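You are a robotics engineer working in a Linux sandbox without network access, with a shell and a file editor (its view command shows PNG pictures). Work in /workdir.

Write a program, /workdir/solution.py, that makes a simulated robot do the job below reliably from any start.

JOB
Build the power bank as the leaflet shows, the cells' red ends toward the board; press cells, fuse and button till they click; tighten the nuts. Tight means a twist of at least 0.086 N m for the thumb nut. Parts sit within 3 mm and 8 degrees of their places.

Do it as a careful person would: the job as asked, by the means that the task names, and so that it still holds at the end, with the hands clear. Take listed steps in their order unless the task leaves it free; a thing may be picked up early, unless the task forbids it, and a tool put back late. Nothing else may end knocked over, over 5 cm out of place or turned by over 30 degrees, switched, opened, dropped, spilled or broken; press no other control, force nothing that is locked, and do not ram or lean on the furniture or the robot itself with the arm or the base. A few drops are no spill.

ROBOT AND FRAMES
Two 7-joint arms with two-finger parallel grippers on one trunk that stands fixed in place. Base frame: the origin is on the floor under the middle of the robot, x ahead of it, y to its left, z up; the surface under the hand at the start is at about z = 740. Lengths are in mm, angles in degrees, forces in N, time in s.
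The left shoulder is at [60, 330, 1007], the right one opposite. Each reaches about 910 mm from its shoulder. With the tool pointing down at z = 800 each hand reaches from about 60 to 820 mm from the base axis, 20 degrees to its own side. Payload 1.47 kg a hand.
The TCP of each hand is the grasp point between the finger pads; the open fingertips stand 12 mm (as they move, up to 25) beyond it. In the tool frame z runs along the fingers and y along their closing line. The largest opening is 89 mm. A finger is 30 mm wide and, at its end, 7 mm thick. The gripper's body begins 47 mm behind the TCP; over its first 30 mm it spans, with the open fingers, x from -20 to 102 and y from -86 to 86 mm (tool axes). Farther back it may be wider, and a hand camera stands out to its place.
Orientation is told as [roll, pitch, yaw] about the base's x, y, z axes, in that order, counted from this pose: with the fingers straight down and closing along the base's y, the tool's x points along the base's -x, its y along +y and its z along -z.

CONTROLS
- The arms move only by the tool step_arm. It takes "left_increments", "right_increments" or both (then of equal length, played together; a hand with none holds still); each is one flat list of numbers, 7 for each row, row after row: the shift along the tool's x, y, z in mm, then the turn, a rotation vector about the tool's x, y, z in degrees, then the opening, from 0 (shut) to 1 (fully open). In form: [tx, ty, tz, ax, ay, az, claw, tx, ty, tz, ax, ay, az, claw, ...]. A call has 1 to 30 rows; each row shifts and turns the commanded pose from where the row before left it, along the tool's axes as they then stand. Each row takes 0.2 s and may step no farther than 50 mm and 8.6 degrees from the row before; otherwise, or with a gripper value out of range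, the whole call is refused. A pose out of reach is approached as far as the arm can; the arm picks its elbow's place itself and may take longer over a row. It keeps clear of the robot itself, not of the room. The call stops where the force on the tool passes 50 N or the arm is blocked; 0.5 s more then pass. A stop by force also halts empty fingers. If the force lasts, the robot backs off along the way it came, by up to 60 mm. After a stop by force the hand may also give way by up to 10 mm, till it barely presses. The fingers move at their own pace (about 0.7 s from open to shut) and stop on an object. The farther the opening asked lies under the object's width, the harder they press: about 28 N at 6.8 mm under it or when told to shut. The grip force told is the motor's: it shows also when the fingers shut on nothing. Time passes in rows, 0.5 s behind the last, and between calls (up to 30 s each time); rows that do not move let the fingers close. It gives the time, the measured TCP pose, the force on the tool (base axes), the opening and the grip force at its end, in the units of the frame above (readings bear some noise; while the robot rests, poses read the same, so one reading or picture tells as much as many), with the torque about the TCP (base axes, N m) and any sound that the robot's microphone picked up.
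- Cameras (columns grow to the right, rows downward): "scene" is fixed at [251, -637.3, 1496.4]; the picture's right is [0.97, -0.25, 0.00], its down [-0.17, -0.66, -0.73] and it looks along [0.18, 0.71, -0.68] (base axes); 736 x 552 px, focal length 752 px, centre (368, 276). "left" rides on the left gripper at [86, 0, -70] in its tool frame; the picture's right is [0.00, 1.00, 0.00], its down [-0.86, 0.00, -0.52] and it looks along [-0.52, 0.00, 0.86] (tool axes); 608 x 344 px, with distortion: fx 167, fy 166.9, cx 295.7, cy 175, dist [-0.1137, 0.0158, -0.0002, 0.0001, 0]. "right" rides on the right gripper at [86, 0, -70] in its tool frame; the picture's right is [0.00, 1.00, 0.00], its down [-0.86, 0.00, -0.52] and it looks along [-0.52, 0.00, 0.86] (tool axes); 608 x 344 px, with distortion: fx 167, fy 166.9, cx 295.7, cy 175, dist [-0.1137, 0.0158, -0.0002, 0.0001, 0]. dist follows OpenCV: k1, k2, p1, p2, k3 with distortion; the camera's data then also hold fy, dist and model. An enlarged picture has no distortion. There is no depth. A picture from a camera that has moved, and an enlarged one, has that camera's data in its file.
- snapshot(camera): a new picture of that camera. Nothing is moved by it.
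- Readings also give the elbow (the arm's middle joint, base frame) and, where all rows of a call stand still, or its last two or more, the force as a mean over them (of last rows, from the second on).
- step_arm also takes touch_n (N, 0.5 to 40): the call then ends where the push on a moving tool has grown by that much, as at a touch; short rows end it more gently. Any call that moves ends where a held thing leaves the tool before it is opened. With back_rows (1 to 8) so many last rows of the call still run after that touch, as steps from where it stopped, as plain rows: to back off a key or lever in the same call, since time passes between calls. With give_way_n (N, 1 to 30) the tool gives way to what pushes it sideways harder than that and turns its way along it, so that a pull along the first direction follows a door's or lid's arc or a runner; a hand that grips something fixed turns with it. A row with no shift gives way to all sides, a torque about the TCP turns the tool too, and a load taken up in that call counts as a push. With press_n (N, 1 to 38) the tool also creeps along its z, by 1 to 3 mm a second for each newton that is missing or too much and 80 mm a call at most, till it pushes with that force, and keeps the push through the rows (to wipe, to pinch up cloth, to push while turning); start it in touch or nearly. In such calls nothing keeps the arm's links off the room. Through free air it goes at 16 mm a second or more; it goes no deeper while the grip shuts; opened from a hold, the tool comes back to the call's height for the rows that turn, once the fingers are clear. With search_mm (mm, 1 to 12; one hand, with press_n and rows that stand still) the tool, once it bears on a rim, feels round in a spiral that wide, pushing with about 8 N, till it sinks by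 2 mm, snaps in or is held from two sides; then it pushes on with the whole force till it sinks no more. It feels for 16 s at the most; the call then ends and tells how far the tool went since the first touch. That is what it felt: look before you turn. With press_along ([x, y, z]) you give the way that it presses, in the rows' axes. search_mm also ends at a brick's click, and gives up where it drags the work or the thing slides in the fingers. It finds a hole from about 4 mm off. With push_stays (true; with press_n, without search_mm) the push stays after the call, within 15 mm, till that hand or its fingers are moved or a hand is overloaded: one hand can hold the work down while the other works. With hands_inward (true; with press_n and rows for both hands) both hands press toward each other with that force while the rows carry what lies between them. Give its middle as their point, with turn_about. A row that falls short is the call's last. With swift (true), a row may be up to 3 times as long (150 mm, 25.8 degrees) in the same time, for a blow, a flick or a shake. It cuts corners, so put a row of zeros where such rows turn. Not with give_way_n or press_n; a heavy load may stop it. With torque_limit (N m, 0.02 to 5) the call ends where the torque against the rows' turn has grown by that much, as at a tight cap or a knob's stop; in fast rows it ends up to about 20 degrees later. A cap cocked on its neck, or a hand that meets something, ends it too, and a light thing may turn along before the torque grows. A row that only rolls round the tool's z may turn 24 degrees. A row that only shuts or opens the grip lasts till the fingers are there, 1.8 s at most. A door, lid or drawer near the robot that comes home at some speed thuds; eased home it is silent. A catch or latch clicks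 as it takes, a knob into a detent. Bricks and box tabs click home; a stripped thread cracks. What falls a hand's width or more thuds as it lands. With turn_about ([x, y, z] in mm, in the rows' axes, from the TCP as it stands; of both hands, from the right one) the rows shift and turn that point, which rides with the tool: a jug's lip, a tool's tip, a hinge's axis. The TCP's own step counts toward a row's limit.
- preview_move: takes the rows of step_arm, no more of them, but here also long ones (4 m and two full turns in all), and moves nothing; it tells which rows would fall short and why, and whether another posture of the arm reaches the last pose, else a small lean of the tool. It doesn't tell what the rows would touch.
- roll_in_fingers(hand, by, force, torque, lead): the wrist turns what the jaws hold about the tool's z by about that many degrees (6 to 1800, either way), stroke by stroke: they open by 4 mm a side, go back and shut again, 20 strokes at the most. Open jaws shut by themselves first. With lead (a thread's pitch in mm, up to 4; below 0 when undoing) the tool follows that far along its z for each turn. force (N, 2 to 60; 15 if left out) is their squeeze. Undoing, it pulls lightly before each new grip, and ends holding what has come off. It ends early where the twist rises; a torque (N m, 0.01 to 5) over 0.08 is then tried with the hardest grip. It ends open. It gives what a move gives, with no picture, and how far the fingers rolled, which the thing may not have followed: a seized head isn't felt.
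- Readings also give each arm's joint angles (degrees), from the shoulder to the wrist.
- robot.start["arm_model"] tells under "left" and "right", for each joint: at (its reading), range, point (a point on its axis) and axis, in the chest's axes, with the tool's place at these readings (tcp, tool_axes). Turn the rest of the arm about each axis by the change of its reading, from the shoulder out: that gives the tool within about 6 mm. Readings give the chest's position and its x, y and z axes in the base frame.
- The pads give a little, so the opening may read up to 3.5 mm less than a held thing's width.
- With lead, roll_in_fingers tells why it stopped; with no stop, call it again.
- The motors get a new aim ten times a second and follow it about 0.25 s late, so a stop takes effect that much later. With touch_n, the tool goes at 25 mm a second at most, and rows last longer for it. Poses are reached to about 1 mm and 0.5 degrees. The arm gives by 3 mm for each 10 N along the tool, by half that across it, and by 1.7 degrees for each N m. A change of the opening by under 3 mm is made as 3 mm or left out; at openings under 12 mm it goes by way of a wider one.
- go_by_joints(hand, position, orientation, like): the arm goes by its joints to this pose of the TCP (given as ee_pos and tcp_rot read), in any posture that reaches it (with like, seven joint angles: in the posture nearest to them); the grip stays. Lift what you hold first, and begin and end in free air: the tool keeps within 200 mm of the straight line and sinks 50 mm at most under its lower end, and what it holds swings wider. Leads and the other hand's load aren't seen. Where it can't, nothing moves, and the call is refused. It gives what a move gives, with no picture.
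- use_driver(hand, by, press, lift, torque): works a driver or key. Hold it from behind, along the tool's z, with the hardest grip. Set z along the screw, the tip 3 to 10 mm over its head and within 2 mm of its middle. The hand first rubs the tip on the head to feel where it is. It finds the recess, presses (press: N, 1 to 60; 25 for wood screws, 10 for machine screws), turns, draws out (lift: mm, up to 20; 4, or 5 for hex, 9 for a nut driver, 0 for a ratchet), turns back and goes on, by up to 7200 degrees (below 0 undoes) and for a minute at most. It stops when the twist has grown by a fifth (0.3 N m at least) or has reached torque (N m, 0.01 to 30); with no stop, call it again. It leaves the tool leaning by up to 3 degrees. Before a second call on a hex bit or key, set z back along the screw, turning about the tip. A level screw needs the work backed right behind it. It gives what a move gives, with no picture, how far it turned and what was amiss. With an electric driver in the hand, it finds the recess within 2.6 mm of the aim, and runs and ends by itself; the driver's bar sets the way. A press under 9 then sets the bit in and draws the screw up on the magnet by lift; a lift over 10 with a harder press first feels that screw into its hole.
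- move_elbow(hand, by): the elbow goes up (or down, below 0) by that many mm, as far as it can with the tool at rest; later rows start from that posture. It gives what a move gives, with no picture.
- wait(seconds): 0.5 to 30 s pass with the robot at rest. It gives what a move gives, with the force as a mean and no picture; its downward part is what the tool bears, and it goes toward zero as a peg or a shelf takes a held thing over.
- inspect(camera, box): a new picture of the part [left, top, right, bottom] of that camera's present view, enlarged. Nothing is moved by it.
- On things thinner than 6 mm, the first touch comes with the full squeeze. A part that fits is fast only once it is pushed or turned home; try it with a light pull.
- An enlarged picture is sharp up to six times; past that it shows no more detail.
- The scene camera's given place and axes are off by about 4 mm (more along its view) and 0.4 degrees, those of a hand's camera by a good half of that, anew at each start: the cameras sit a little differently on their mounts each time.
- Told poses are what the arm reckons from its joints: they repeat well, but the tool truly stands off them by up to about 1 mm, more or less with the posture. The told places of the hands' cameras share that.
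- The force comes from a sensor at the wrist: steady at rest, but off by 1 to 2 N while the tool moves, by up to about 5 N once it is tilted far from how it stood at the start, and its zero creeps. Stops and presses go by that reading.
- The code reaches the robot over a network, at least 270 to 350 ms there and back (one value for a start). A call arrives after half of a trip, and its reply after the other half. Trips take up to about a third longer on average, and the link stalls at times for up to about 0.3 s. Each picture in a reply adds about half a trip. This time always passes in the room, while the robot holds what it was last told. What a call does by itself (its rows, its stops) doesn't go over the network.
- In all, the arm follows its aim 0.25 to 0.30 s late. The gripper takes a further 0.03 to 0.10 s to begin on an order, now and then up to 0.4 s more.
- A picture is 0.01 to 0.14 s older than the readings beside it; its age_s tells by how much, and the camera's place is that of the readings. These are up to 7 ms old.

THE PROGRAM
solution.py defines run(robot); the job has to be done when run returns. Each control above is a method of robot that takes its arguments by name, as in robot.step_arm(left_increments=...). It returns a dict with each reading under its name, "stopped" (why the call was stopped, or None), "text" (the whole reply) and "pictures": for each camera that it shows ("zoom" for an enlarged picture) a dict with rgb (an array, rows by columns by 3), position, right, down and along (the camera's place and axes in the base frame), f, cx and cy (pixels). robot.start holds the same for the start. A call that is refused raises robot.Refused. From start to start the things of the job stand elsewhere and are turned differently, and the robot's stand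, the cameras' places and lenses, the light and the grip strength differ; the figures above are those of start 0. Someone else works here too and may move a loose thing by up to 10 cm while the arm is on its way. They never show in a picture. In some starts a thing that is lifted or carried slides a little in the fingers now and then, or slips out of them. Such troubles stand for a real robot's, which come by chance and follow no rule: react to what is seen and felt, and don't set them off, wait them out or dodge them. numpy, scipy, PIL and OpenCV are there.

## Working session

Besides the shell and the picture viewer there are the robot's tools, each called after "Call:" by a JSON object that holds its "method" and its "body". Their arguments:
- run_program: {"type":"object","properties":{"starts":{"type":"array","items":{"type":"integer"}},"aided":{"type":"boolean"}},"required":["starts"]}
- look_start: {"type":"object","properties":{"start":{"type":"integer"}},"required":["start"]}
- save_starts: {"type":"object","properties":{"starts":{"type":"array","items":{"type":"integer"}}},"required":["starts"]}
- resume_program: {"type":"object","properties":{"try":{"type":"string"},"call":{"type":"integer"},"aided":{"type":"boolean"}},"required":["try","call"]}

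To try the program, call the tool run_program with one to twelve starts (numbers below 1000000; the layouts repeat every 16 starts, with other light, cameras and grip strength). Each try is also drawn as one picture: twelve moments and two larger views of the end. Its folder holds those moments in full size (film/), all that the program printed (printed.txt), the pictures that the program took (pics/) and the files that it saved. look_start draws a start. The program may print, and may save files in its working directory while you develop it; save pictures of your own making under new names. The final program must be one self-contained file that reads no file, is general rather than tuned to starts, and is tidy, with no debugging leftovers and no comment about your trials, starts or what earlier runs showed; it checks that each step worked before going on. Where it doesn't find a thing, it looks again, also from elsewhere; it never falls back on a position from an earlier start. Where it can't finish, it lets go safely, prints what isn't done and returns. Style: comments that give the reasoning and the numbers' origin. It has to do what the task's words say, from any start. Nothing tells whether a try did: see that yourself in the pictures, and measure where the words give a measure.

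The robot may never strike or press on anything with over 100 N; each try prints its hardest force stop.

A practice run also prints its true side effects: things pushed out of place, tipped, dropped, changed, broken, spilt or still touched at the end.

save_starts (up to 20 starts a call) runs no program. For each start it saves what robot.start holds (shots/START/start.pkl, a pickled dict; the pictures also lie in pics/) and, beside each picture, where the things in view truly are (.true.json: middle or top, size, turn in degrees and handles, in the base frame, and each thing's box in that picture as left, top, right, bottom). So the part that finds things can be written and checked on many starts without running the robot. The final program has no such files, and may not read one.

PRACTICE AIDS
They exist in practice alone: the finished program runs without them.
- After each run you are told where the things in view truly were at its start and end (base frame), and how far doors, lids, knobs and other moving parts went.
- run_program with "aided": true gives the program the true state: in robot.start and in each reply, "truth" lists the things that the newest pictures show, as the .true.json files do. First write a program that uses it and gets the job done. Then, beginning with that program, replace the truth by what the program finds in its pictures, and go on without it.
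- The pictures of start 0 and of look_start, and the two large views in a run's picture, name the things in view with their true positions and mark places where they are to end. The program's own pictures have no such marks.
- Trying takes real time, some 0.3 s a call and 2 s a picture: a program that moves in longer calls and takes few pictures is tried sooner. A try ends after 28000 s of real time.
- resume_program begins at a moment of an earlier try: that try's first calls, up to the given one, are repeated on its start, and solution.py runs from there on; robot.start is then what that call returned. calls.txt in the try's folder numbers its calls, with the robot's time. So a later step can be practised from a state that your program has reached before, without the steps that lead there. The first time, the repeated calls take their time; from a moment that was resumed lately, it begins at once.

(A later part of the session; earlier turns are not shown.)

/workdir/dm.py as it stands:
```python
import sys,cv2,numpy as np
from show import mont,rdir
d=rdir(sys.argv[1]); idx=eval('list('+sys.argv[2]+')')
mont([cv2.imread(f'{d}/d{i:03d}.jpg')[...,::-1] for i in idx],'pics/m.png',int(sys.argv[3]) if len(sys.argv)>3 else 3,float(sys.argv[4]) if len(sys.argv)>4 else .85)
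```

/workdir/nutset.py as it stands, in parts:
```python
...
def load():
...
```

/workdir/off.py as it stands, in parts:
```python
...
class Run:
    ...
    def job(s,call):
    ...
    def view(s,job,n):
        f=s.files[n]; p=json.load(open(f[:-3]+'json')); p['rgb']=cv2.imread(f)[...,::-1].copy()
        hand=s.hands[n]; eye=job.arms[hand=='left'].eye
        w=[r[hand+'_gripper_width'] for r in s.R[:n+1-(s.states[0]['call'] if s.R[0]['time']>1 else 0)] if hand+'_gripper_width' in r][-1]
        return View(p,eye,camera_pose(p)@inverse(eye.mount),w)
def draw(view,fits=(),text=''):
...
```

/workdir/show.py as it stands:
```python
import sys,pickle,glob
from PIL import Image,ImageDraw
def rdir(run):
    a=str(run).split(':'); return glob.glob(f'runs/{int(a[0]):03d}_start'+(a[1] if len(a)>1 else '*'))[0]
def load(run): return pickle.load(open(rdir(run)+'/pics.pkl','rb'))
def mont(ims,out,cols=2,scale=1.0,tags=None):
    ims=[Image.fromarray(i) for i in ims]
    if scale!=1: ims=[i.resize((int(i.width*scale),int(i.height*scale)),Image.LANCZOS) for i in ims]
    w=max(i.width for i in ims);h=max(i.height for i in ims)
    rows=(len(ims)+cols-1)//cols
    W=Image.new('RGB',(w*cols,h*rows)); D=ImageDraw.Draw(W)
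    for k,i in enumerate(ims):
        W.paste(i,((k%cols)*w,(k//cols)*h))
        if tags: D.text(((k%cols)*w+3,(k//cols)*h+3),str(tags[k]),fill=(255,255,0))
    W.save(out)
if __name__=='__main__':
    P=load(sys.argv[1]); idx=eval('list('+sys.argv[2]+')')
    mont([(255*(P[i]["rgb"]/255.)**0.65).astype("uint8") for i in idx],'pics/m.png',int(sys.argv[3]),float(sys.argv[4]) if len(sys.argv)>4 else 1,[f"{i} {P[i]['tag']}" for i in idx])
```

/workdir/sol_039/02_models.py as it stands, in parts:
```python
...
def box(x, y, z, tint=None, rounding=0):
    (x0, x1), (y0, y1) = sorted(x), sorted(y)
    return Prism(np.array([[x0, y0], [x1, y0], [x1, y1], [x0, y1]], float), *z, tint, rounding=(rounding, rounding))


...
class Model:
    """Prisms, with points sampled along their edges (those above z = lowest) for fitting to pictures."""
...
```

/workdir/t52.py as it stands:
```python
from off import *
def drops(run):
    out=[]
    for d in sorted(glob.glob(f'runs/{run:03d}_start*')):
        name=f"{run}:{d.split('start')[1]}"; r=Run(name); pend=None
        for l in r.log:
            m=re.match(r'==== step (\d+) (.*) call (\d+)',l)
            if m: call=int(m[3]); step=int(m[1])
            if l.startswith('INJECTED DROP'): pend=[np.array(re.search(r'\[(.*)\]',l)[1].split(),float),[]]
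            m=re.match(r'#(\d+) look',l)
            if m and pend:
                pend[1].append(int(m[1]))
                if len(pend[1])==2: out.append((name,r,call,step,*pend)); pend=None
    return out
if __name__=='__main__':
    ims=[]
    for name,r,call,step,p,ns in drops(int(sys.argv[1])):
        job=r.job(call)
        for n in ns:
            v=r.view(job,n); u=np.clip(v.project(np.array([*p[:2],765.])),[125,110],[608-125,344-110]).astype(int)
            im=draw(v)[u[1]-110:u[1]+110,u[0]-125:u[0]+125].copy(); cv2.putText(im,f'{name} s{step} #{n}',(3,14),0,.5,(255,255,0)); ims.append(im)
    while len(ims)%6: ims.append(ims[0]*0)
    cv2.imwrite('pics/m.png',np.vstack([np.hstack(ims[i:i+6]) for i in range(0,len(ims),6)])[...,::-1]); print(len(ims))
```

```bash
cd /workdir && cat sol/02_models.py | sed -n 60,167p; ls shots | head -30; python3 - <<'E'
import json,glob
f=sorted(glob.glob('shots/15/pics/*scene*true.json'))
print(f)
d=json.load(open(f[0]))
for t in (d if isinstance(d,list) else d.get('things',d)): print(t)
E
```

```text
                                    TINTS.index(prism.tint) if prism.tint else -1))
        (self.points, self.tangents, self.face_a, self.face_b,
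         self.smooth, self.radii, self.tints) = map(np.array, zip(*(s for s in samples if s[0][2] > lowest)))

    @staticmethod
    def edges(prism):
        low, high, normals = prism.corners(prism.bottom), prism.corners(prism.top), prism.normals()
        count = len(low)
        for i in range(count):
            j = (i + 1) % count
            if prism.top == prism.bottom:
                yield high[i], high[j], normals[-1], normals[-1], False, 0
            else:
                yield low[i], low[j], normals[i], normals[-2], False, prism.rounding[0]
                yield high[i], high[j], normals[i], normals[-1], False, prism.rounding[1]
                yield low[j], high[j], normals[i], normals[j], count > 8, min(prism.rounding) * (count <= 8)

    def contains(self, points):
        return (np.maximum.reduceat(points @ self.planes.T - self.offsets, self.first_plane, 1) < 0).any(1)

    def hides(self, points, eye):
        """Which points lie behind or within a solid, seen from the eye (both in the model's frame)."""
        depth = points @ self.planes.T - self.offsets + 0.1  # the margin keeps a solid from hiding its own edges
        rate = (eye - points) @ self.planes.T
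        cross = -depth / np.where(np.abs(rate) < 1e-9, 1e-9, rate)
        enter = np.maximum.reduceat(np.where(rate <= -1e-9, cross, 0), self.first_plane, 1)
        leave = np.minimum.reduceat(np.where(rate > -1e-9, cross, 1), self.first_plane, 1)
        return (np.maximum(enter, 0) < leave).any(1)


# The kit's measures, taken from enlarged pictures of its parts. The case's frame
# stands on the table under its middle, with the board's end toward -y.
TINTS = ["table", "wood", "grey", "black", "green", "blue", "clear", "red", "orange", "brass"]
JIG_TOP, FLOOR, RIB_TOP, RIM, STUD_TOP = 7.0, 10.4, 19.2, 37.0, 49.0
CELL_D = 18.3
CELL_TOP = FLOOR + CELL_D
BOARD_Y, BOARD_Z = -74.5, 14.3
PLATE_Y = (-45.7, 24.2, 94.05)
BAY_X, BAY_Y = (-11.1, 11.1), (-10.75, 59.1)
STUDS = ((-19.5, -104.05), (19.5, 104.05), (19.5, -104.05), (-19.5, 104.05))  # crosswise, as nuts are tightened


def case_prisms():
    prisms = [box((-25, 25), (-109, 109), (JIG_TOP, FLOOR))]
    a, b, c = PLATE_Y  # the ribs leave 4 mm slots for the plates
    ribs = ((a - 4.8, a - 2), (a + 2, b - 2), (b + 2, c - 2), (c + 2, c + 4.8))
    prisms += [box((-1.4, 1.4), y, (FLOOR, RIB_TOP)) for y in ribs]
    for side in (-1, 1):
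        prisms += [box((25.05 * side, 28 * side), (-112, 112), (JIG_TOP, RIM)),
                   box((-25, 25), (109.1 * side, 112 * side), (JIG_TOP, RIM))]
        prisms += [box((20.8 * side, 25.05 * side), y, (FLOOR, RIB_TOP)) for y in ribs]
        prisms += [box((14.1 * side, 25.05 * side), (99.1 * end, 109.1 * end), (FLOOR, RIM)) for end in (-1, 1)]
        for y, shift in ((y, shift) for y in BAY_Y for shift in (-8.75, 8.75)):  # the clamps' guides
            prisms.append(box((22.1 * side, 25.05 * side), about(y + shift, 2.3), (RIB_TOP, 36)))
        for y in BAY_Y:  # the plus and minus signs
            prisms += [box(about(11.1 * side, 8.6), about(y - 23.4, 1.9), (FLOOR, FLOOR)),
                       box(about(11.1 * side, 1.9), about(y - 23.4, 8.6), (FLOOR, FLOOR)),
                       box(about(11.1 * side, 1.9), about(y + 23.15, 7.8), (FLOOR, FLOOR))]
    prisms += [rod(x, y, 4, (RIM, STUD_TOP - 0.8)) for x, y in STUDS]
    for x, y in ((0, -91), (16, -58), (-16, -58)):  # the board's pegs
        prisms += [rod(x, y, 8, (FLOOR, BOARD_Z)), rod(x, y, 4, (BOARD_Z, 19.2))]
    return prisms


CASE = Model(case_prisms(), 1.5)

# Each part's frame is at its middle, with z up as it sits in the power bank.
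PLATE_PRISMS = [box((-24.5, 24.5), (-1.55, 1.55), (-12, 12), "green"),
                *(rod(x, -2.4, 10, (1.55, 1.55), axes=turn(z=face) @ LYING_Y) for x in BAY_X for face in (0, 180))]
PLATE, SLOTTED_PLATE = Model(PLATE_PRISMS), Model(PLATE_PRISMS, lowest=-1)  # a slot hides the lower half
CELL = Model([rod(0, 0, CELL_D, (-32.3, 24), "blue", LYING_X),  # a small nub at the red end makes up the 65 mm
              rod(0, 0, CELL_D, (24, 31), "red", LYING_X)])
CLAMP = Model([box((-24.5, 24.5), (-7, 7), (-2.3, 2.3), "black"), box((-23.7, 23.7), (-6.2, 6.2), (-3.7, 3.7))])
BOARD = Model([  # its frame is at the middle of the card
    box((-22.5, 22.5), (-23.4, 23.4), (-1, 1), "green"),
    box((-8, 8), (-8, 8), (1, 13), rounding=1.6),                    # the switch
    rod(0, 0, 3.9, (13, 17.2), rounding=(0, 0.8)),                   # its stem
    box((-9.85, 11.85), (12.2, 21.95), (1, 8.8)),                    # the fuse's holder
    box(about(0.95, 15), about(17.1, 3.0), (8.8, 8.8)),              # its slot
    box(about(-0.8, 8.1), (-23.35, -16.5), (1, 4.1), rounding=1),    # the socket
    *(box(about(x, a), about(y, b), (1, 2))                          # the chips
      for x, y, a, b in ((14, -14.5, 8, 8.7), (-15.5, -0.5, 8.8, 8.9), (15.6, 11.5, 5.7, 6.9))),
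    *(rod(x, y, 5, (1, 1)) for x, y in ((16.5, 0), (-16.5, 16), (-16.5, -16)))])
CAP = Model([rod(0, 0, 13, (-8, 8), "red", rounding=(0, 1.26))], 0.7)
BLADE = np.array([(5.5, -1), (10.3, -1), (11.9, -0.4), (11.9, 0.4), (10.3, 1), (5.5, 1)])  # from the side, tapered
FUSE = Model([box((-9.5, 9.5), (-2.6, 2.6), (-5.5, 5.5), "orange", 1.1),  # its frame is at the middle of the body
              *(Prism(BLADE, *about(x, 5.2), axes=LYING_X) for x in (-4.4, 4.4))], 0.7)
COVER = Model([box((-112, 112), (-28, 28), (-2.5, 2.5), "clear"), rod(-BOARD_Y, 0, 16, (2.5, 2.5))], 2.0)
NUT_BODY = Model([rod(0, 0, 15.8, (-3.7, 5.5), "brass")], 0.7)
NUT = Model([*NUT_BODY.solids, rod(0, 0, 10, (-5.5, -3.7)), rod(0, 0, 4.65, (5.5, 5.5))], 0.7)  # with collar and hole


def fingertip(opening):
    """How far the fingertips stand beyond the TCP: they swing back as the fingers open."""
    return float(np.interp(opening, [0, 13, 26, 44, 56, 67, 89], [24.5, 25.2, 25.3, 23.7, 22.0, 19.5, 12.4]))


def fingers(opening):
    """The fingers in the tool's frame, a little oversize, as things that hide others."""
    tip, inner = fingertip(opening), opening / 2
    prisms = []
    for side in (-1, 1):
        prisms += [box((-16, 16), (side * inner, side * (inner + 9)), (tip - 20, tip + 0.5)),
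                   box((-17, 17), (side * inner, side * (inner + 16)), (tip - 45, tip - 17)),
                   box((-17, 17), (side * inner, side * (inner + 40)), (-60, tip - 38))]
    return Model(prisms, 100)


0
1
10
11
12
13
14
15
2
3
4
5
6
7
8
9
['shots/15/pics/000_scene.true.json']
{'name': 'contact plate', 'centre': [278.0, 185.0, 755.0], 'size': [3.0, 49.0, 24.0], 'yaw': -90.0, 'tilt': 0, 'foot_top_z': [743.0, 767.0], 'box': [305, 296, 337, 323]}
{'name': 'contact plate', 'centre': [278.0, 145.0, 755.0], 'size': [3.0, 49.0, 24.0], 'yaw': -90.0, 'tilt': 0, 'foot_top_z': [743.0, 767.0], 'box': [324, 313, 355, 341]}
{'name': 'contact plate', 'centre': [278.0, 105.0, 755.0], 'size': [3.0, 49.0, 24.0], 'yaw': -90.0, 'tilt': 0, 'foot_top_z': [743.0, 767.0], 'box': [343, 331, 374, 360]}
{'name': 'cell clamp', 'centre': [406.0, -83.0, 744.0], 'size': [14.0, 49.0, 8.0], 'yaw': -111.0, 'tilt': 0, 'foot_top_z': [740.0, 747.0], 'box': [515, 382, 556, 403]}
{'name': 'cell clamp', 'centre': [242.0, -119.0, 744.0], 'size': [14.0, 49.0, 8.0], 'yaw': -70.0, 'tilt': 0, 'foot_top_z': [740.0, 747.0], 'box': [445, 470, 476, 513]}
{'name': 'circuit board', 'centre': [596.0, 44.0, 750.0], 'size': [45.0, 47.0, 20.0], 'yaw': 21.0, 'tilt': 0, 'foot_top_z': [740.0, 759.0], 'box': [534, 255, 576, 285]}
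{'name': 'clear cover', 'centre': [523.0, 105.0, 756.0], 'size': [224.0, 56.0, 5.0], 'yaw': -90.0, 'tilt': 0, 'foot_top_z': [754.0, 759.0], 'box': [424, 214, 565, 317]}
{'name': 'blue cell', 'centre': [228.0, 125.0, 749.0], 'size': [65.0, 18.0, 18.0], 'yaw': -89.0, 'tilt': 0, 'foot_top_z': [740.0, 758.0], 'box': [298, 339, 339, 380]}
{'name': 'blue cell', 'centre': [235.0, 277.0, 749.0], 'size': [65.0, 18.0, 18.0], 'yaw': 53.0, 'tilt': 0, 'foot_top_z': [740.0, 758.0], 'box': [250, 271, 266, 312]}
{'name': 'blue cell', 'centre': [459.0, 283.0, 754.0], 'size': [65.0, 18.0, 18.0], 'yaw': -93.0, 'tilt': 9, 'foot_top_z': [744.0, 765.0], 'box': [360, 204, 395, 236]}
{'name': 'blue cell', 'centre': [529.0, 284.0, 749.0], 'size': [65.0, 18.0, 18.0], 'yaw': 39.0, 'tilt': 0, 'foot_top_z': [740.0, 758.0], 'box': [402, 187, 419, 221]}
{'name': 'orange fuse', 'centre': [335.0, -133.0, 743.0], 'size': [19.0, 5.0, 17.0], 'yaw': -154.0, 'tilt': 90, 'foot_top_z': [740.0, 745.0], 'box': [517, 442, 536, 460]}
{'name': 'red button cap', 'centre': [353.0, 12.0, 746.0], 'size': [13.0, 13.0, 16.0], 'yaw': -26.0, 'tilt': 90, 'foot_top_z': [740.0, 753.0], 'box': [443, 359, 458, 372]}
{'name': 'thumb nut', 'centre': [238.0, 22.0, 745.0], 'size': [16.0, 16.0, 11.0], 'yaw': 31.0, 'tilt': 0, 'foot_top_z': [740.0, 751.0], 'box': [369, 401, 383, 416]}
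{'name': 'thumb nut', 'centre': [355.0, 94.0, 745.0], 'size': [16.0, 16.0, 11.0], 'yaw': -93.0, 'tilt': 0, 'foot_top_z': [740.0, 751.0], 'box': [403, 320, 415, 334]}
{'name': 'thumb nut', 'centre': [609.0, -63.0, 745.0], 'size': [16.0, 16.0, 11.0], 'yaw': -70.0, 'tilt': 0, 'foot_top_z': [740.0, 751.0], 'box': [616, 298, 630, 311]}
```

```bash
cd /workdir && cat sol/01_head.py; cat sol/04_arm.py
```

```text
"""Build the power bank of the leaflet with two arms and their hand cameras.

Loose parts are found by colour in a top-down map, then measured by fitting a
small solid model to their edges in two close pictures. Before a part goes in,
one picture from just above measures both the case (it has play in its jig) and
the part in the fingers. Every step is felt and looked at afterwards, and a part
that was moved, has slid or has fallen is found and taken again.

Lengths are in mm, angles in degrees, forces in N. A pose is a 4 x 4 matrix.
"""
from contextlib import suppress
from copy import copy
from dataclasses import dataclass, field, replace
from functools import cache
from itertools import product

import cv2
import numpy as np
from scipy import ndimage
from scipy.spatial.transform import Rotation

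TABLE_Z = 740.0  # from the task; refined by touch before anything is gripped
X, Y, UP = np.eye(3)


class Setback(Exception):
    """A step did not work out; its part is to be looked for, first at the place if one is given, and taken again."""

    def __init__(self, why, place=None):
        super().__init__(why)
        self.place = place


class Askew(Setback):
    """What a part is to go into does not sit as it should."""


class Stuck(Exception):
    """The job cannot be carried on."""


# ---------------------------------------------------------------- geometry

def pose(position=(0, 0, 0), axes=np.eye(3)):
    T = np.eye(4)
    T[:3, :3], T[:3, 3] = axes, position
    return T


def turn(x=0.0, y=0.0, z=0.0):
    """The rotation with this rotation vector."""
    return Rotation.from_rotvec([x, y, z], degrees=True).as_matrix()


def rotation_vector(axes):
    return Rotation.from_matrix(axes).as_rotvec(degrees=True)


def at(x=0.0, y=0.0, z=0.0, yaw=0.0):
    return pose((x, y, z), turn(z=yaw))


def inverse(T):
    return pose(-T[:3, :3].T @ T[:3, 3], T[:3, :3].T)


def carry(T, points):
    return np.asarray(points, float) @ T[:3, :3].T + T[:3, 3]


def unit(v):
    v = np.asarray(v, float)
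    return v / (np.linalg.norm(v, axis=-1, keepdims=True) + 1e-12)


def bearing(v):
    return np.degrees(np.arctan2(v[1], v[0]))


def wrap(angle):
    return (angle + 180) % 360 - 180


def span(a, b):
    """Distance in the plane of the table."""
    return float(np.hypot(a[0] - b[0], a[1] - b[1]))


def frame(x, z):
    x, z = unit(x), unit(z)
    return np.stack([x, np.cross(z, x), z], 1)


DOWN = np.diag([-1.0, 1.0, -1.0])  # the tool's axes at roll, pitch and yaw 0


def tool_at(x, y, z, yaw):
    return pose((x, y, z), turn(z=yaw) @ DOWN)


def tool_yaw(T):
    return bearing(-T[:2, 0])


def nudged(T, step, axes=np.eye(3)):
    """T shifted by step[:3] and turned about its own origin by step[3:], along the given axes. Takes stacks too."""
    T = T.copy()
    T[..., :3, 3] += step[..., :3] @ axes.T
    T[..., :3, :3] = Rotation.from_rotvec(step[..., 3:] @ axes.T, degrees=True).as_matrix() @ T[..., :3, :3]
    return T


# ---------------------------------------------------------------- arms and their cameras

OPEN = 88.7                   # the largest opening, as it reads
WRIST = 247                   # from the TCP back to the wrist, by the arm's model
NEAREST, FARTHEST = 275, 704  # the wrist's range from the shoulder, a little within what the arm can do
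SHY = 215                     # how far it stays from the other arm's pedestal
CARRY_Z = TABLE_Z + 60        # nothing of the kit stands higher than 53 mm


def between(start, goal, step):
    """Poses along the straight way, at most this far and 8 degrees apart (a row may take 50 mm and 8.6 degrees)."""
    way = np.concatenate([goal[:3, 3] - start[:3, 3], rotation_vector(goal[:3, :3] @ start[:3, :3].T)])
    count = int(np.ceil(max(np.linalg.norm(way[:3]) / step, np.linalg.norm(way[3:]) / 8, 1e-6)))
    return [nudged(start, way * (i + 1) / count) for i in range(count)]


def backed(T, distance):
    """The tool drawn back along its fingers."""
    return T @ at(z=-distance)


def raised(T, distance):
    return at(z=distance) @ T


class Eye:
    """A hand's camera."""

    def __init__(self, arm):
        self.arm, self.lens = arm, arm.robot.start["pictures"][arm.hand]
        self.correction, self.table_colour, self.pairs = np.eye(4), None, []
        self.compare(self.lens)

    def compare(self, picture):
        """The tool's reading has an offset and a jitter that its camera's told place lacks. Least squares
        over all pairs of the two give that offset and the camera's mount. Gives the tool's pose by the camera."""
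        arm, told = self.arm, camera_pose(picture)
        self.pairs.append((arm.reading, told))
        prior = 0.5 * np.eye(2, 5, 3)  # holds the offset near zero till the pairs differ in yaw
        slopes = np.vstack([np.hstack([tool[:3, :3], -np.eye(3, 2)]) for tool, _ in self.pairs] + [prior])
        gaps = np.concatenate([(camera - tool)[:3, 3] for tool, camera in self.pairs] + [np.zeros(2)])
        place, arm.offset = np.split(np.append(np.linalg.lstsq(slopes, gaps, rcond=None)[0], 0), 2)
        axes = Rotation.from_matrix([tool[:3, :3].T @ camera[:3, :3] for tool, camera in self.pairs]).mean()
        self.mount = pose(place, axes.as_matrix())
        return told @ inverse(self.mount)

    def look(self, points):
        """An enlarged view that holds these points."""
        arm, lens = self.arm, self.lens
        q = carry(inverse(arm.tool @ self.mount), points)
        flat = q[:, :2] / np.maximum(q[:, 2:], 20)
        r2, (k1, k2) = np.minimum((flat ** 2).sum(1, keepdims=True), 4), lens["dist"][:2]
        uv = [lens["cx"], lens["cy"]] + lens["f"] * flat * (1 + k1 * r2 + k2 * r2 ** 2)
        size = np.array(lens["rgb"].shape[1::-1], float)
        low, high = np.clip(uv.min(0), 0, size), np.clip(uv.max(0), 0, size)
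        half = size * np.clip(((high - low) / size).max(), 1 / 6, 1) / 2  # sharp up to six times
        middle = np.clip((low + high) / 2, half, size - half)
        box = [float(v) for v in (*(middle - half), *(middle + half))]
        picture = arm.robot.inspect(camera=arm.hand, box=box)["pictures"]["zoom"]
        return View(picture, self, self.compare(picture), arm.opening)


@dataclass
class Held:
    model: Model
    pose: np.ndarray  # in the tool's frame


class Arm:
    """One arm. Each has its own idea of the case's and the table's place, as its told poses are off by a millimetre."""

    def __init__(self, robot, hand):
        self.robot, self.hand, self.side = robot, hand, 1 if hand == "left" else -1
        self.shoulder = np.array([60.0, 330.0 * self.side, 1007.0])
        self.clicked = False  # stays set till the next part is put in
        self.offset = np.zeros(3)
        self.read(robot.start)
        self.aim, self.asked = self.tool, OPEN  # the commanded pose and opening
        self.eye, self.held, self.case = Eye(self), None, None
        self.table_z, self.parked = TABLE_Z, False

    def read(self, reply):
        axes = Rotation.from_euler("xyz", reply[self.hand + "_tcp_rot"], degrees=True).as_matrix() @ DOWN
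        self.reading = pose(reply[self.hand + "_ee_pos"], axes)
        self.tool = at(*-self.offset) @ self.reading
        self.opening, self.joints = reply[self.hand + "_gripper_width"], reply[self.hand + "_joint angles"]
        self.clicked |= any(sound in reply["text"].partition("heard")[2] for sound in ("snap", "click"))

    def wrist(self, T):
        return T[:3, 3] - WRIST * T[:3, 2] - self.shoulder

    def roll(self, T):
        """The last joint's angle at this pose, with the elbow straight up."""
        return wrap(self.side * (tool_yaw(T) - bearing(self.wrist(T))) - 180)

    def shortfall(self, T):
        """The level shift that would bring the wrist within its range."""
        wrist = self.wrist(T)
        flat, farthest = wrist[:2], np.sqrt(max(FARTHEST ** 2 - wrist[2] ** 2, 0))
        allowed = unit(flat) * np.clip(np.linalg.norm(flat), NEAREST, farthest)
        beside = allowed + [0, 2 * self.shoulder[1]]
        return np.append(allowed + unit(beside) * max(0.0, SHY - np.linalg.norm(beside)) - flat, 0).round(1)

    def strain(self, T):
        """How awkward the pose is: about 0 to 1, or infinite where the arm should not go."""
        roll, reach = abs(self.roll(T)), np.linalg.norm(self.wrist(T))
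        # Near the last joint's limit of 175 degrees the elbow swings out to spare it: far, unless the arm is stretched.
        if roll > (172 if reach > 600 else 150) or self.shortfall(T).any() or T[1, 3] * self.side < -330:
            return np.inf
        return (roll / 200) ** 2 + (roll > 150) + ((reach - 480) / 400) ** 2

    def follow(self, path, **options):
        """Moves through these poses. Tells whether a touch (touch_n) ended the move."""
        self.parked = False
        for first in range(0, len(path), 30):  # a call takes 30 rows
            poses, rows = [self.aim] + path[first:first + 30], []
            for step in (inverse(a) @ b for a, b in zip(poses, poses[1:])):
                rows += [float(v) for v in (*step[:3, 3], *rotation_vector(step[:3, :3]), self.asked / OPEN)]
            reply = self.robot.step_arm(**{self.hand + "_increments": rows}, **options)
            self.read(reply)
            why, self.aim = reply["stopped"], self.tool
            if why and "as much as was asked" in why:
                return True
            if self.held and self.opening < 1:
                raise Setback("it slipped out of the fingers", carry(self.tool, self.held.pose[:3, 3]))
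            if why and "search_mm" not in options:
                raise Setback(f"the {self.hand} arm stopped: {why}")
            miss = self.tool[:3, 3] - poses[-1][:3, 3]
            if "press_n" not in options and np.linalg.norm(miss) > 12:
                raise Setback(f"the {self.hand} arm fell short")
            if "press_n" not in options and np.linalg.norm(miss) < 2.5:
                # The reading has its jitter and the commanded pose its drift: the truth lies between.
                twist = rotation_vector(self.tool[:3, :3] @ poses[-1][:3, :3].T)
                self.aim = nudged(poses[-1], np.append(miss, twist) / 2)
        return False

    def move(self, goal, step=40):
        self.follow(between(self.aim, goal, step))

    def feel(self, goal, near):
        """Goes toward goal along the fingers, slowly over the last `near` mm; gives how much of the way was left."""
        # The arm runs on for a third of a second after a touch, and each millimetre adds 3 N.
        turn_in = backed(goal, near)
        path = between(self.aim, turn_in, 5) if self.left(goal) > near + 0.5 else [backed(goal, self.left(goal) - 0.5)]
        touched = self.follow(path + between(path[-1], goal, 1.2), touch_n=3)
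        return self.left(goal) if touched else 0.0

    def left(self, goal):
        """How far the goal still lies ahead, along the fingers."""
        return float((goal[:3, 3] - self.tool[:3, 3]) @ goal[:3, 2])

    def press(self, force, path=None, **options):
        """Pushes along the fingers. The loaded arm bends away from its shoulder, so the push is aimed a little back."""
        way = self.aim[:3, 2] - 0.12 * unit(self.wrist(self.aim) * [1, 1, 0]) * (path is None)
        along = (self.aim[:3, :3].T @ unit(way)).tolist()
        self.follow(path or [self.aim] * 2, press_n=force, press_along=along, **options)

    def grip(self, opening):
        self.asked = min(opening, OPEN)
        if opening:
            self.held = None
        self.follow([self.aim])

    def lowest(self, T):
        """The height of the fingertips, or of what they hold, with the tool at T."""
        points = [(x, 0, fingertip(0)) for x in (-15, 15)]
        if self.held:
            points += list(carry(self.held.pose, self.held.model.corners))
        return carry(T, points)[:, 2].min()

    def above(self, T, z=CARRY_Z):
        return raised(T, max(0.0, z - self.lowest(T)))

    def rise(self):
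        if self.lowest(self.aim) < CARRY_Z - 5:
            self.move(self.above(self.aim), 25)

    def glide(self, goal):
        """Goes to goal in an arc, turning the way that the last joint has room for, and comes to rest."""
        start = self.aim
        swing = wrap(tool_yaw(goal) - tool_yaw(start))
        room = bearing(self.wrist(goal)) - bearing(self.wrist(start)) + self.side * (self.roll(goal) - self.joints[6])
        swing += 360 * round((room - swing) / 360)
        lean = rotation_vector(start[:3, :3].T @ turn(z=-swing) @ goal[:3, :3])
        shift = goal[:3, 3] - start[:3, 3]
        count = np.ceil(max(np.linalg.norm(shift * [1, 1, 2]) / 40, (abs(swing) + np.linalg.norm(lean)) / 8, 1))
        ends = [np.hypot(*self.wrist(T)[:2]) for T in (start, goal)]
        path = []
        for t in np.arange(1, count + 1) / count:
            high = t * t if shift[2] < 0 else t * (2 - t)  # stay high for as long as possible
            T = pose(start[:3, 3] + shift * [t, t, high], turn(z=swing * t) @ start[:3, :3] @ turn(*lean * t))
            wrist = self.wrist(T)[:2]  # it is kept within the arm's range on the way
            T[:2, 3] += unit(wrist) * np.clip(np.linalg.norm(wrist), min(300, *ends), max(680, *ends)) - wrist
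            path += between(path[-1] if path else start, T, 48)
        self.follow(path + [goal])

    def untwist(self):
        """While the upper arm stands upright, the first and third joints are in line and drift against each other,
        which costs reach. In that same posture they can be set back without the hand straying far."""
        self.glide(tool_at(460, self.shoulder[1], 980, 180))
        with suppress(self.robot.Refused):
            self.read(self.robot.go_by_joints(hand=self.hand, position=self.aim[:3, 3].tolist(),
                                              orientation=[0, 0, 180], like=[0, 0, 0, 115, 0, 65, 0]))
            self.aim = self.tool

    def travel(self, goal, opening=None):
        """Goes to goal over everything on the bench."""
        self.rise()
        self.asked = self.asked if opening is None else min(opening, OPEN)
        if abs(self.joints[2]) > 55 and span(goal[:3, 3], self.aim[:3, 3]) > 30:
            self.untwist()
        self.glide(goal)

    def park(self):
        """Beside the robot and high up, out of the other arm's way."""
        if not self.parked:
            self.travel(tool_at(300, 500 * self.side, 1000, 180 + 35 * self.side))
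            self.parked = True
```

```bash
cd /workdir && python3 dm.py 39:63 '[180,181,183,188]' 2 1; cat off.py; sed -n 630,660p runs/039_start63/log.txt | cut -c1-260
```

```text
"""Offline access to a recorded dev run with the present sol/ code."""
import os; os.environ['OPENBLAS_NUM_THREADS']='1'
import glob,pickle,json,re,sys,time,types
exec(compile(''.join(open(f).read() for f in sorted(glob.glob('/workdir/sol/0*.py'))),'sol','exec'))
from show import rdir,mont
np.set_printoptions(precision=2,suppress=True,linewidth=200)
cv2.setNumThreads(1)
VERBOSE=[False]
def six(T): return np.concatenate([T[:3,3],rotation_vector(T[:3,:3])])
def note(*a,**k):
    if VERBOSE[0]: print('  @',*a)
def _all(path):
    f=open(path,'rb'); out=[]
    while True:
        try: out.append(pickle.load(f))
        except EOFError: return out
class Run:
    def __init__(s,run):
        s.d=rdir(run); s.R=_all(s.d+'/replies.pkl'); s.states=_all(s.d+'/state.pkl')
        s.log=open(s.d+'/log.txt').read().split('\n')
        s.looks=[(int(m[1]),m[2]) for m in (re.match(r'#(\d+) look (\w+)',l) for l in s.log) if m]
        s.files=dict(zip([n for n,_ in s.looks],sorted(glob.glob(s.d+'/pics/*_zoom.png'),key=lambda f:int(os.path.basename(f).split('_')[0]))[-len(s.looks):]))
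        s.hands=dict(s.looks)
        start=dict(s.R[0]); start['pictures']={h:s.states[0]['arms'][i]['lens'] for i,h in enumerate(('right','left'))}
        s.robot=types.SimpleNamespace(start=start)
    def job(s,call):
        st=[x for x in s.states if x['call']<=call][-1] if call>=s.states[0]['call'] else s.states[0]
        job=Job(s.robot)
        for a,d in zip(job.arms,st['arms']):
            for k in ('aim','asked','case','table_z','parked'): setattr(a,k,d[k])
            a.eye.mount,a.eye.correction,a.eye.table_colour=d['mount'],d['correction'],d['table_colour']
        job.done=STEPS[:st['done']]; job.leaflet_x=st['leaflet_x']; job.surveys=st['surveys']
        views=[]
        for png,f,c,told,tool,hand in [x['views'] for x in s.states if x['views'] and x['call']<=st['call']][-1]:
            p=dict(rgb=cv2.imdecode(png,1),f=f,cx=c[0]+.5,cy=c[1]+.5,position=told[:3,3],right=told[:3,0],down=told[:3,1],along=told[:3,2])
            views.append(View(p,job.arms[hand=='left'].eye,tool,OPEN))
        job.bench=Bench(views)
        return job
    def view(s,job,n):
        f=s.files[n]; p=json.load(open(f[:-3]+'json')); p['rgb']=cv2.imread(f)[...,::-1].copy()
        hand=s.hands[n]; eye=job.arms[hand=='left'].eye
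        w=[r[hand+'_gripper_width'] for r in s.R[:n+1-(s.states[0]['call'] if s.R[0]['time']>1 else 0)] if hand+'_gripper_width' in r][-1]
        return View(p,eye,camera_pose(p)@inverse(eye.mount),w)
def draw(view,fits=(),text=''):
    im=(255*(view.rgb/255.)**.65).astype(np.uint8)
    for m,T in fits:
        o=Outline(m,T,view)
        if len(o.points):
            g,w=o.weighed_gaps(0.4)
            for uv,ww in zip(np.round(o.uv).astype(int),w):
                if 0<=uv[1]<im.shape[0] and 0<=uv[0]<im.shape[1]: im[uv[1],uv[0]]=(0,255,0) if ww>.4 else (255,0,255)
    cv2.putText(im,text,(3,14),0,.5,(255,255,0))
    return im
  @ spot button cap [352.81  12.43 746.27 113.42 -25.19 113.42] 0.75 [d176]
  @ plan right shift 15.21 21.6 [352.81  12.43 772.5 ] -115.04 [d177]
#402 t895.2 r 4  [352.6, 11.7, 824.6] [0.2, 0.1, -114.9] F [-0.4, 0.3, -0.1] w 21.6 J3 32 J7 -9 right joints allow a turn about the tool's z of: [190.0, -200.0]
#403 look right
  @ cap end [np.float64(-0.015207794250148397), np.float64(0.41997833788981703), np.float64(-0.028881457424308535)] 26.62 31.51 
  @ measure [352.93  12.39 746.48 112.83 -26.04 112.87] [352.94  12.39 746.48 112.81 -26.06 112.85] 0.92 0.94 [d178]
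  @ plan right shift 15.01 21.6 [352.93  12.39 772.71] -116.02 [d179]
#404 t898.1 r 1  [352.8, 11.2, 820.6] [0.2, 0.1, -116.0] F [-0.2, 0.4, 0.0] w 21.6 J3 32 J7 -8 right joints allow a turn about the tool's z of: [190.0, -200.0]
#405 t900.9 r 13 {'touch_n': 3} [353.4, 11.1, 784.8] [0.2, 0.1, -116.0] F [-0.1, 0.4, 0.7] w 21.6 J3 29 J7 -4 right joints allow a turn about the tool's z of: [190.0, -200.0] | stopped in row 9 (right hand): TOUCH
  @ SETBACK the fingers met something on the way down 
#406 t902.2 r 2  [353.6, 11.0, 825.0] [0.0, 0.0, -115.9] F [0.0, 0.2, 0.1] w 21.6 J3 32 J7 -8 right joints allow a turn about the tool's z of: [190.0, -200.0]
#407 t904.1 r 4  [309.3, -63.6, 854.9] [-0.1, -0.2, -120.2] F [-0.1, 0.4, 0.0] w 88.3 J3 32 J7 -20 right joints allow a turn about the tool's z of: [230.0, -160.0]
#408 look right
#409 t906.5 r 4  [398.8, -79.5, 854.6] [0.0, 0.1, -120.1] F [-0.1, 0.2, -0.2] w 88.3 J3 27 J7 -23 right joints allow a turn about the tool's z of: [190.0, -150.0]
#410 look right
  @ cap end [np.float64(0.9996710190369458), np.float64(0.9025076184606073)] 129.02 110.16 
  @ cap end [np.float64(-0.015385287789292766), np.float64(0.4197009898781599)] 22.49 28.83 
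  @ spot button cap [352.71  12.51 746.11 -19.93 -88.39 -19.93] 0.75 [d180]
  @ spot button cap [352.71  12.51 746.11 -19.93 -88.39 -19.93] 0.75 [d181]
  @ plan right shift 17.11 19.2 [352.7   12.51 772.34] -115.42 [d182]
#411 t912.5 r 4  [352.3, 12.0, 824.3] [-0.1, -0.2, -115.4] F [0.0, 0.3, 0.0] w 19.1 J3 32 J7 -9 right joints allow a turn about the tool's z of: [190.0, -200.0]
#412 look right
  @ cap end [np.float64(0.015824714728464136), np.float64(-0.41875384335232785), np.float64(0.026518418716497898)] 22.92 31.46 
  @ measure [352.75  12.51 746.7  -20.58 -88.27 -20.59] [352.79  12.48 746.7  -20.57 -88.27 -20.57] 0.88 0.93 [d183]
  @ plan right shift 17.11 19.2 [352.79  12.48 772.92] -116.23 [d184]
#413 t915.3 r 1  [353.2, 11.3, 821.0] [-0.1, -0.1, -116.2] F [-0.3, 0.1, 0.1] w 19.1 J3 31 J7 -8 right joints allow a turn about the tool's z of: [190.0, -200.0]
#414 t918.0 r 13 {'touch_n': 3} [353.1, 11.2, 785.2] [-0.1, -0.1, -116.2] F [-0.1, 0.3, 0.9] w 19.1 J3 29 J7 -4 right joints allow a turn about the tool's z of: [190.0, -200.0] | stopped in row 9 (right hand): TOUCH
  @ SETBACK the fingers met something on the way down 
#415 t919.3 r 2  [352.7, 11.9, 824.7] [0.0, 0.1, -116.2] F [0.2, 0.4, 0.1] w 19.1 J3 31 J7 -8 right joints allow a turn about the tool's z of: [190.0, -200.0]
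#416 t921.3 r 4  [309.3, -63.3, 854.2] [0.0, 0.2, -119.9] F [-0.2, 0.7, 0.1] w 88.8 J3 31 J7 -20 right joints allow a turn about the tool's z of: [230.0, -160.0]
#417 look right
```

View /workdir/pics/m.png

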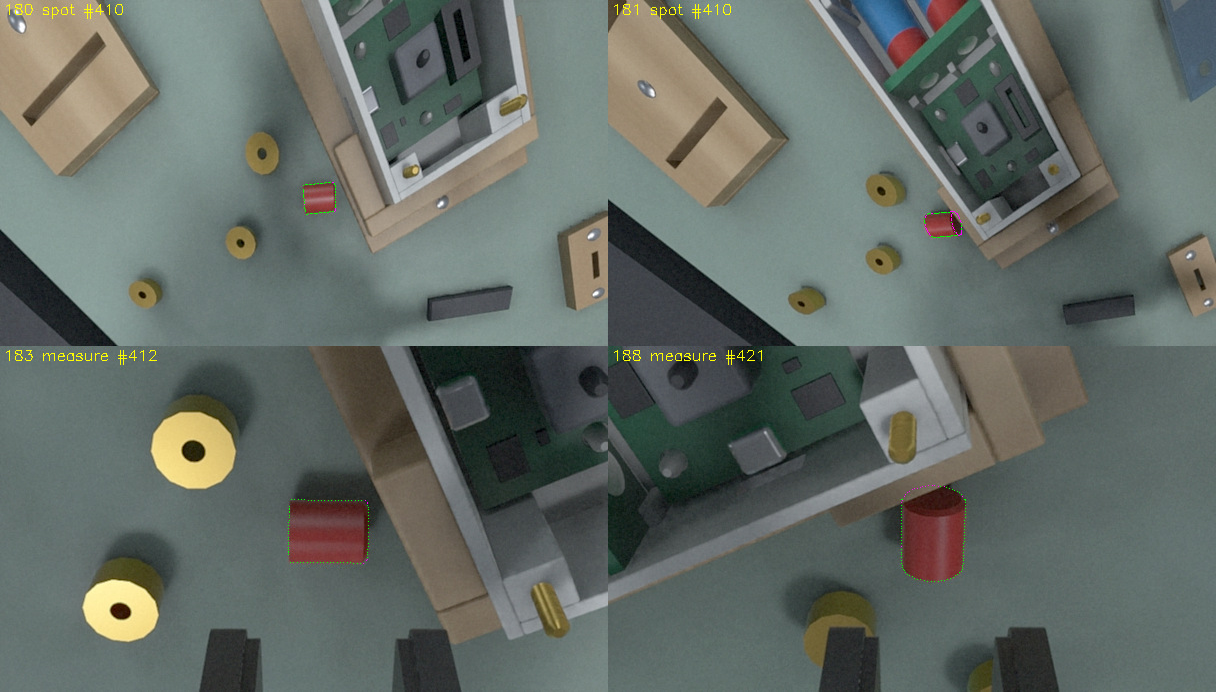

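```bash
cd /workdir && cat > t57.py <<'E'
from off import *
r=Run('39:63'); job=r.job(410); arm=job.arms[0]
def jig(w=39.5,l=123.5,h=19.5,a=72,b=5):
    P=[box((-w,w),(-l,l),(0,7))]
    for s,e in product((-1,1),(-1,1)):
        P+=[box((29*s,w*s),(a*e,113*e),(7,h))]
    for e in (-1,1): P+=[box((-w,w),(113*e,l*e),(7,h))]
    return Model(P,1.0)
J=jig()
ims=[]
for n in (408,410,412,421):
    v=r.view(job,n); ims.append(draw(v,[(J,arm.case)],str(n)))
cv2.imwrite('pics/m.png',cv2.resize(np.vstack([np.hstack(ims[:2]),np.hstack(ims[2:])])[...,::-1],None,fx=1.5,fy=1.5))
E
python3 t57.py
```

```text
(no output)
```

View /workdir/pics/m.png

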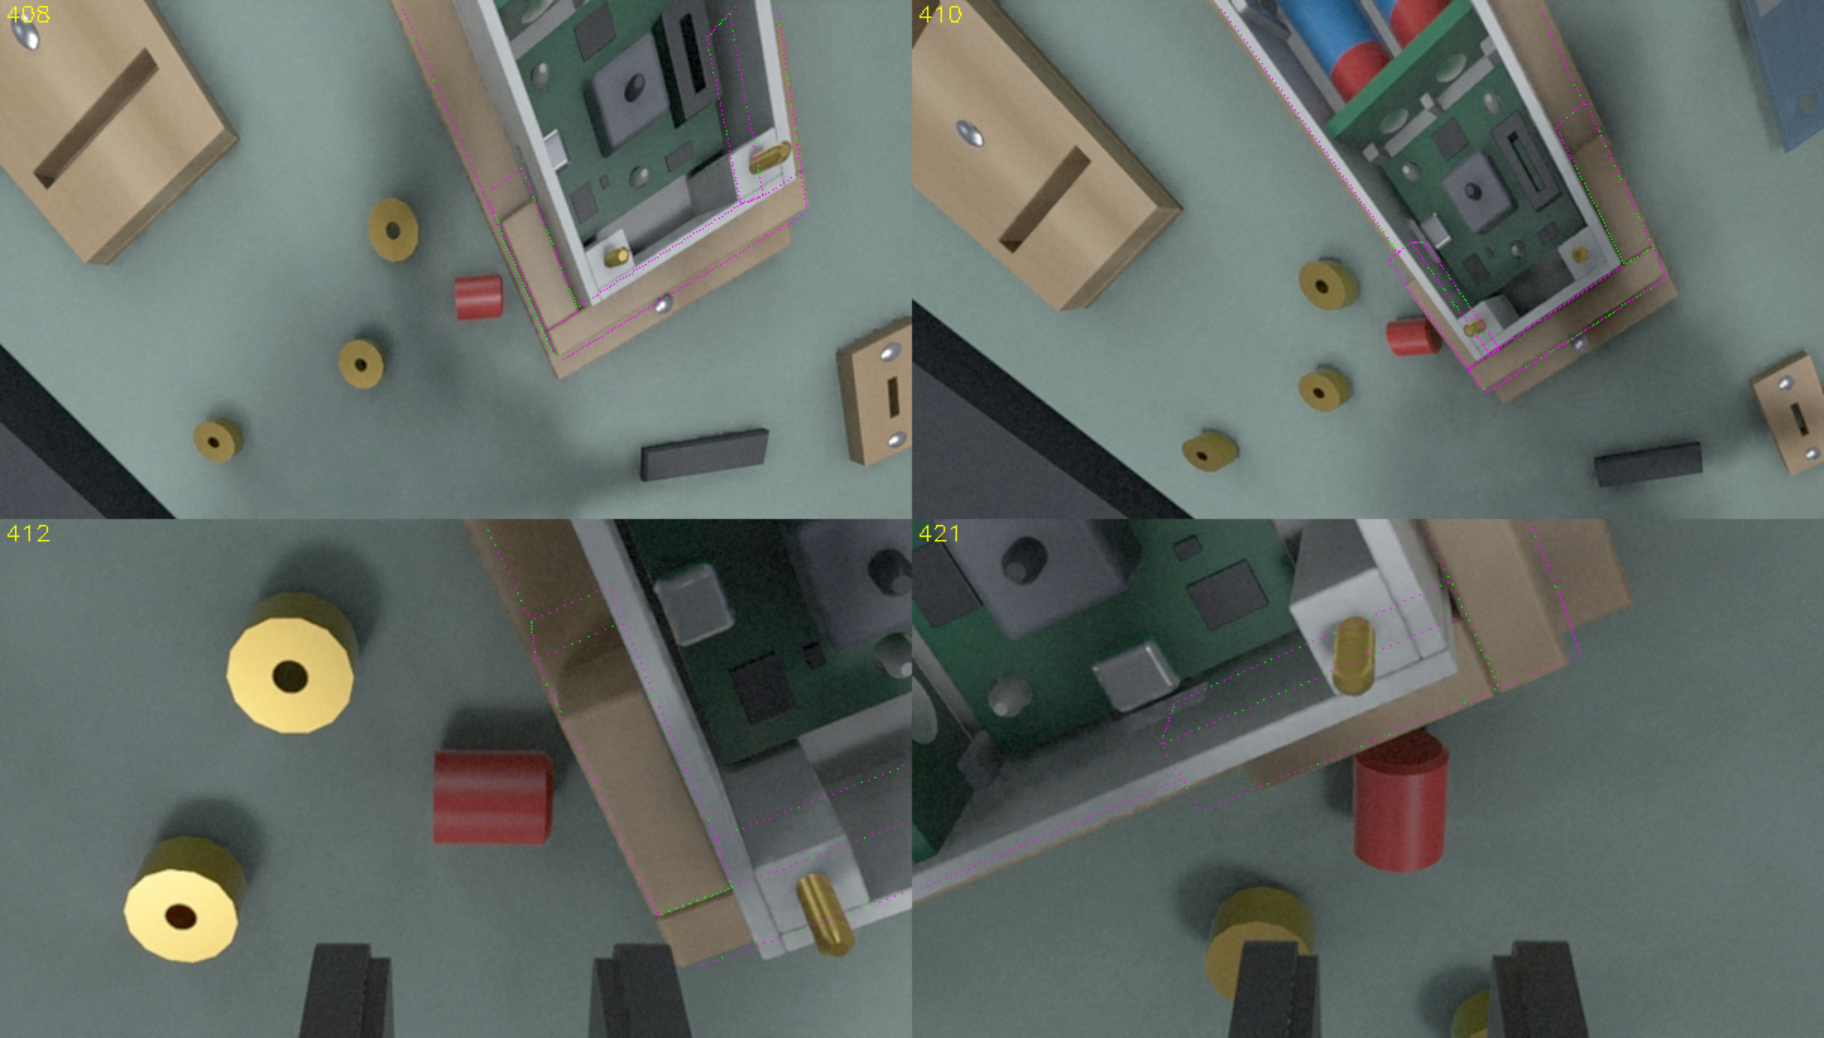

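```bash
cd /workdir && cat > t57.py <<'E'
from off import *
r=Run('39:63'); job=r.job(410); 
def jig(w=39.5,l=122.5,h=20,a=80):
    P=[box((29*s,w*s),(a*e,113*e),(7,h)) for s,e in product((-1,1),(-1,1))]
    for e in (-1,1): P+=[box((-w,w),(113*e,l*e),(7,h))]
    return Model(P,1.0)
J=jig()
ims=[]
print(r.looks[:30])
for n,h in r.looks[8:12]:
    v=r.view(job,n); ims.append(draw(v,[(J,job.arms[h=='left'].case)],str(n)))
cv2.imwrite('pics/m.png',cv2.resize(np.vstack([np.hstack(ims[:2]),np.hstack(ims[2:])])[...,::-1],None,fx=1.3,fy=1.3))
E
python3 t57.py
```

```text
[(3, 'right'), (4, 'right'), (5, 'right'), (6, 'right'), (7, 'left'), (8, 'left'), (9, 'left'), (10, 'left'), (13, 'right'), (15, 'right'), (17, 'right'), (19, 'right'), (25, 'left'), (27, 'left'), (29, 'left'), (31, 'left'), (37, 'right'), (39, 'right'), (41, 'right'), (48, 'right'), (54, 'right'), (56, 'right'), (58, 'right'), (60, 'right'), (67, 'right'), (73, 'right'), (76, 'left'), (78, 'left'), (80, 'left'), (89, 'left')]
```

View /workdir/pics/m.png

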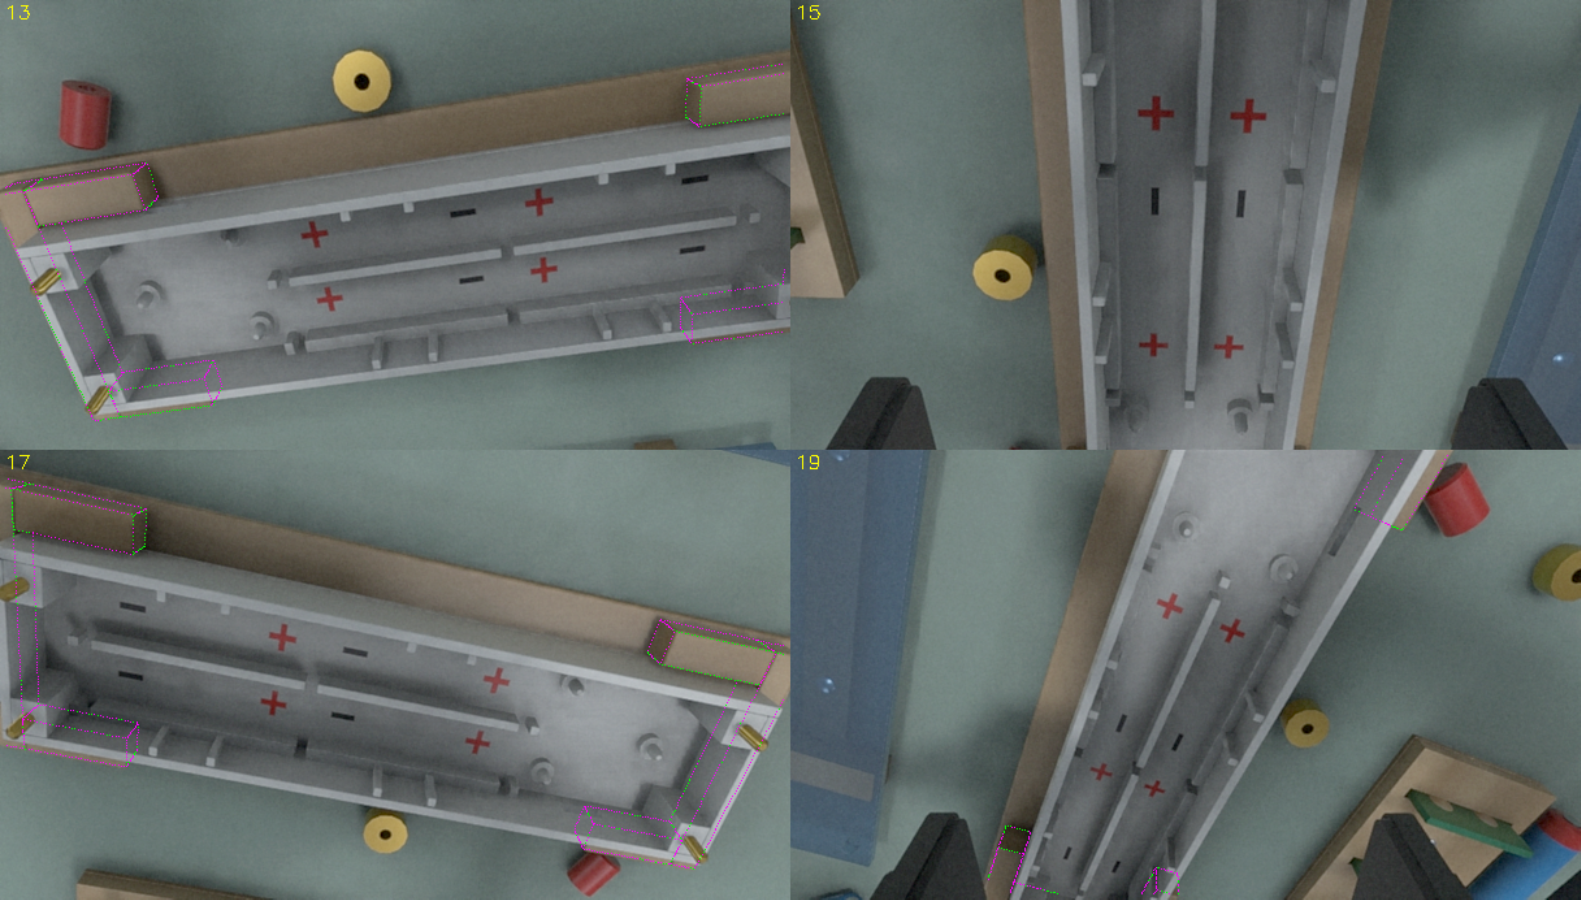

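```bash
cd /workdir && cat ed.py; cat t56.py | head -60; ls runs | sed 's/_start.*//' | uniq -c | tail -15; grep -h "@ plan" runs/03[3-5]_start*/log.txt | awk '$5>5' | wc -l;  grep -h "@ plan" runs/03[3-5]_start*/log.txt | wc -l
```

```text
def sub(f,a,b,n=1):
    f='/workdir/sol/'+{'1':'01_head','2':'02_models','3':'03_vision','4':'04_arm','5':'05_kit','6':'06_bench','7':'07_job'}[str(f)]+'.py'
    s=open(f).read(); assert s.count(a)==n,(f,s.count(a),a); open(f,'w').write(s.replace(a,b))
def cut(f,a,b,new):
    """replace from a up to (not including) b"""
    f='/workdir/sol/'+{'1':'01_head','2':'02_models','3':'03_vision','4':'04_arm','5':'05_kit','6':'06_bench','7':'07_job'}[str(f)]+'.py'
    s=open(f).read(); assert s.count(a)==1,(f,s.count(a),a); i=s.index(a); j=s.index(b,i+1); open(f,'w').write(s[:i]+new+s[j:])
from t52 import *
ims=[]; D=drops(int(sys.argv[1])); part=int(sys.argv[2])
for name,r,call,step,p,ns in D[part::2]:
    job=r.job(call); st=STEPS[step]; kind=st.kind
    views=[r.view(job,n) for n in ns]; arm=views[0].eye.arm; t=time.time()
    job.look_down=lambda *a: (arm,views)
    f=job.spot(st,p,job.arms); t1=time.time()
    if not f: print(name,step,'none'); continue
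    T=f[1]; R=job.relief(arm,kind,T,views)
    try: g=job.plan(st,T,R,job.arms,arm)
    except Setback as e: print(name,step,e); continue
    own=g.grip.up is not Y and g.grip.up is not UP
    held=squared(inverse(g.tool)@g.part,g.grip); rel=kind.released(pose(g.tool[:3,3],swivel(g.tool[:3,2],-UP)@g.tool[:3,:3])@held)
    print(name,step,'%.1f %.1f'%(t1-t,time.time()-t1),(T[:3,3]-arm.case[:3,3]).round(),'up',T[2,:3].round(2),g.grip.use,'MK' if own else '',g.grip.width.__round__(1),'cost %.1f'%g.cost,'open %.1f'%g.opening,'tilt %.0f'%np.degrees(np.arccos(-g.tool[2,2])),'tip %.1f'%(carry(g.tool,(0,0,fingertip(g.grip.width)))[2]-740),'top %.1f'%(carry(T,kind.model.corners)[:,2].max()-740),'rel',rel[2,:3].round(2),flush=True)
      1 025
      1 026
      1 027
      1 028
      8 029
     12 030
     12 031
      2 032
     12 033
     12 034
     12 035
     12 036
     12 037
     12 038
     12 039
444
1664
```

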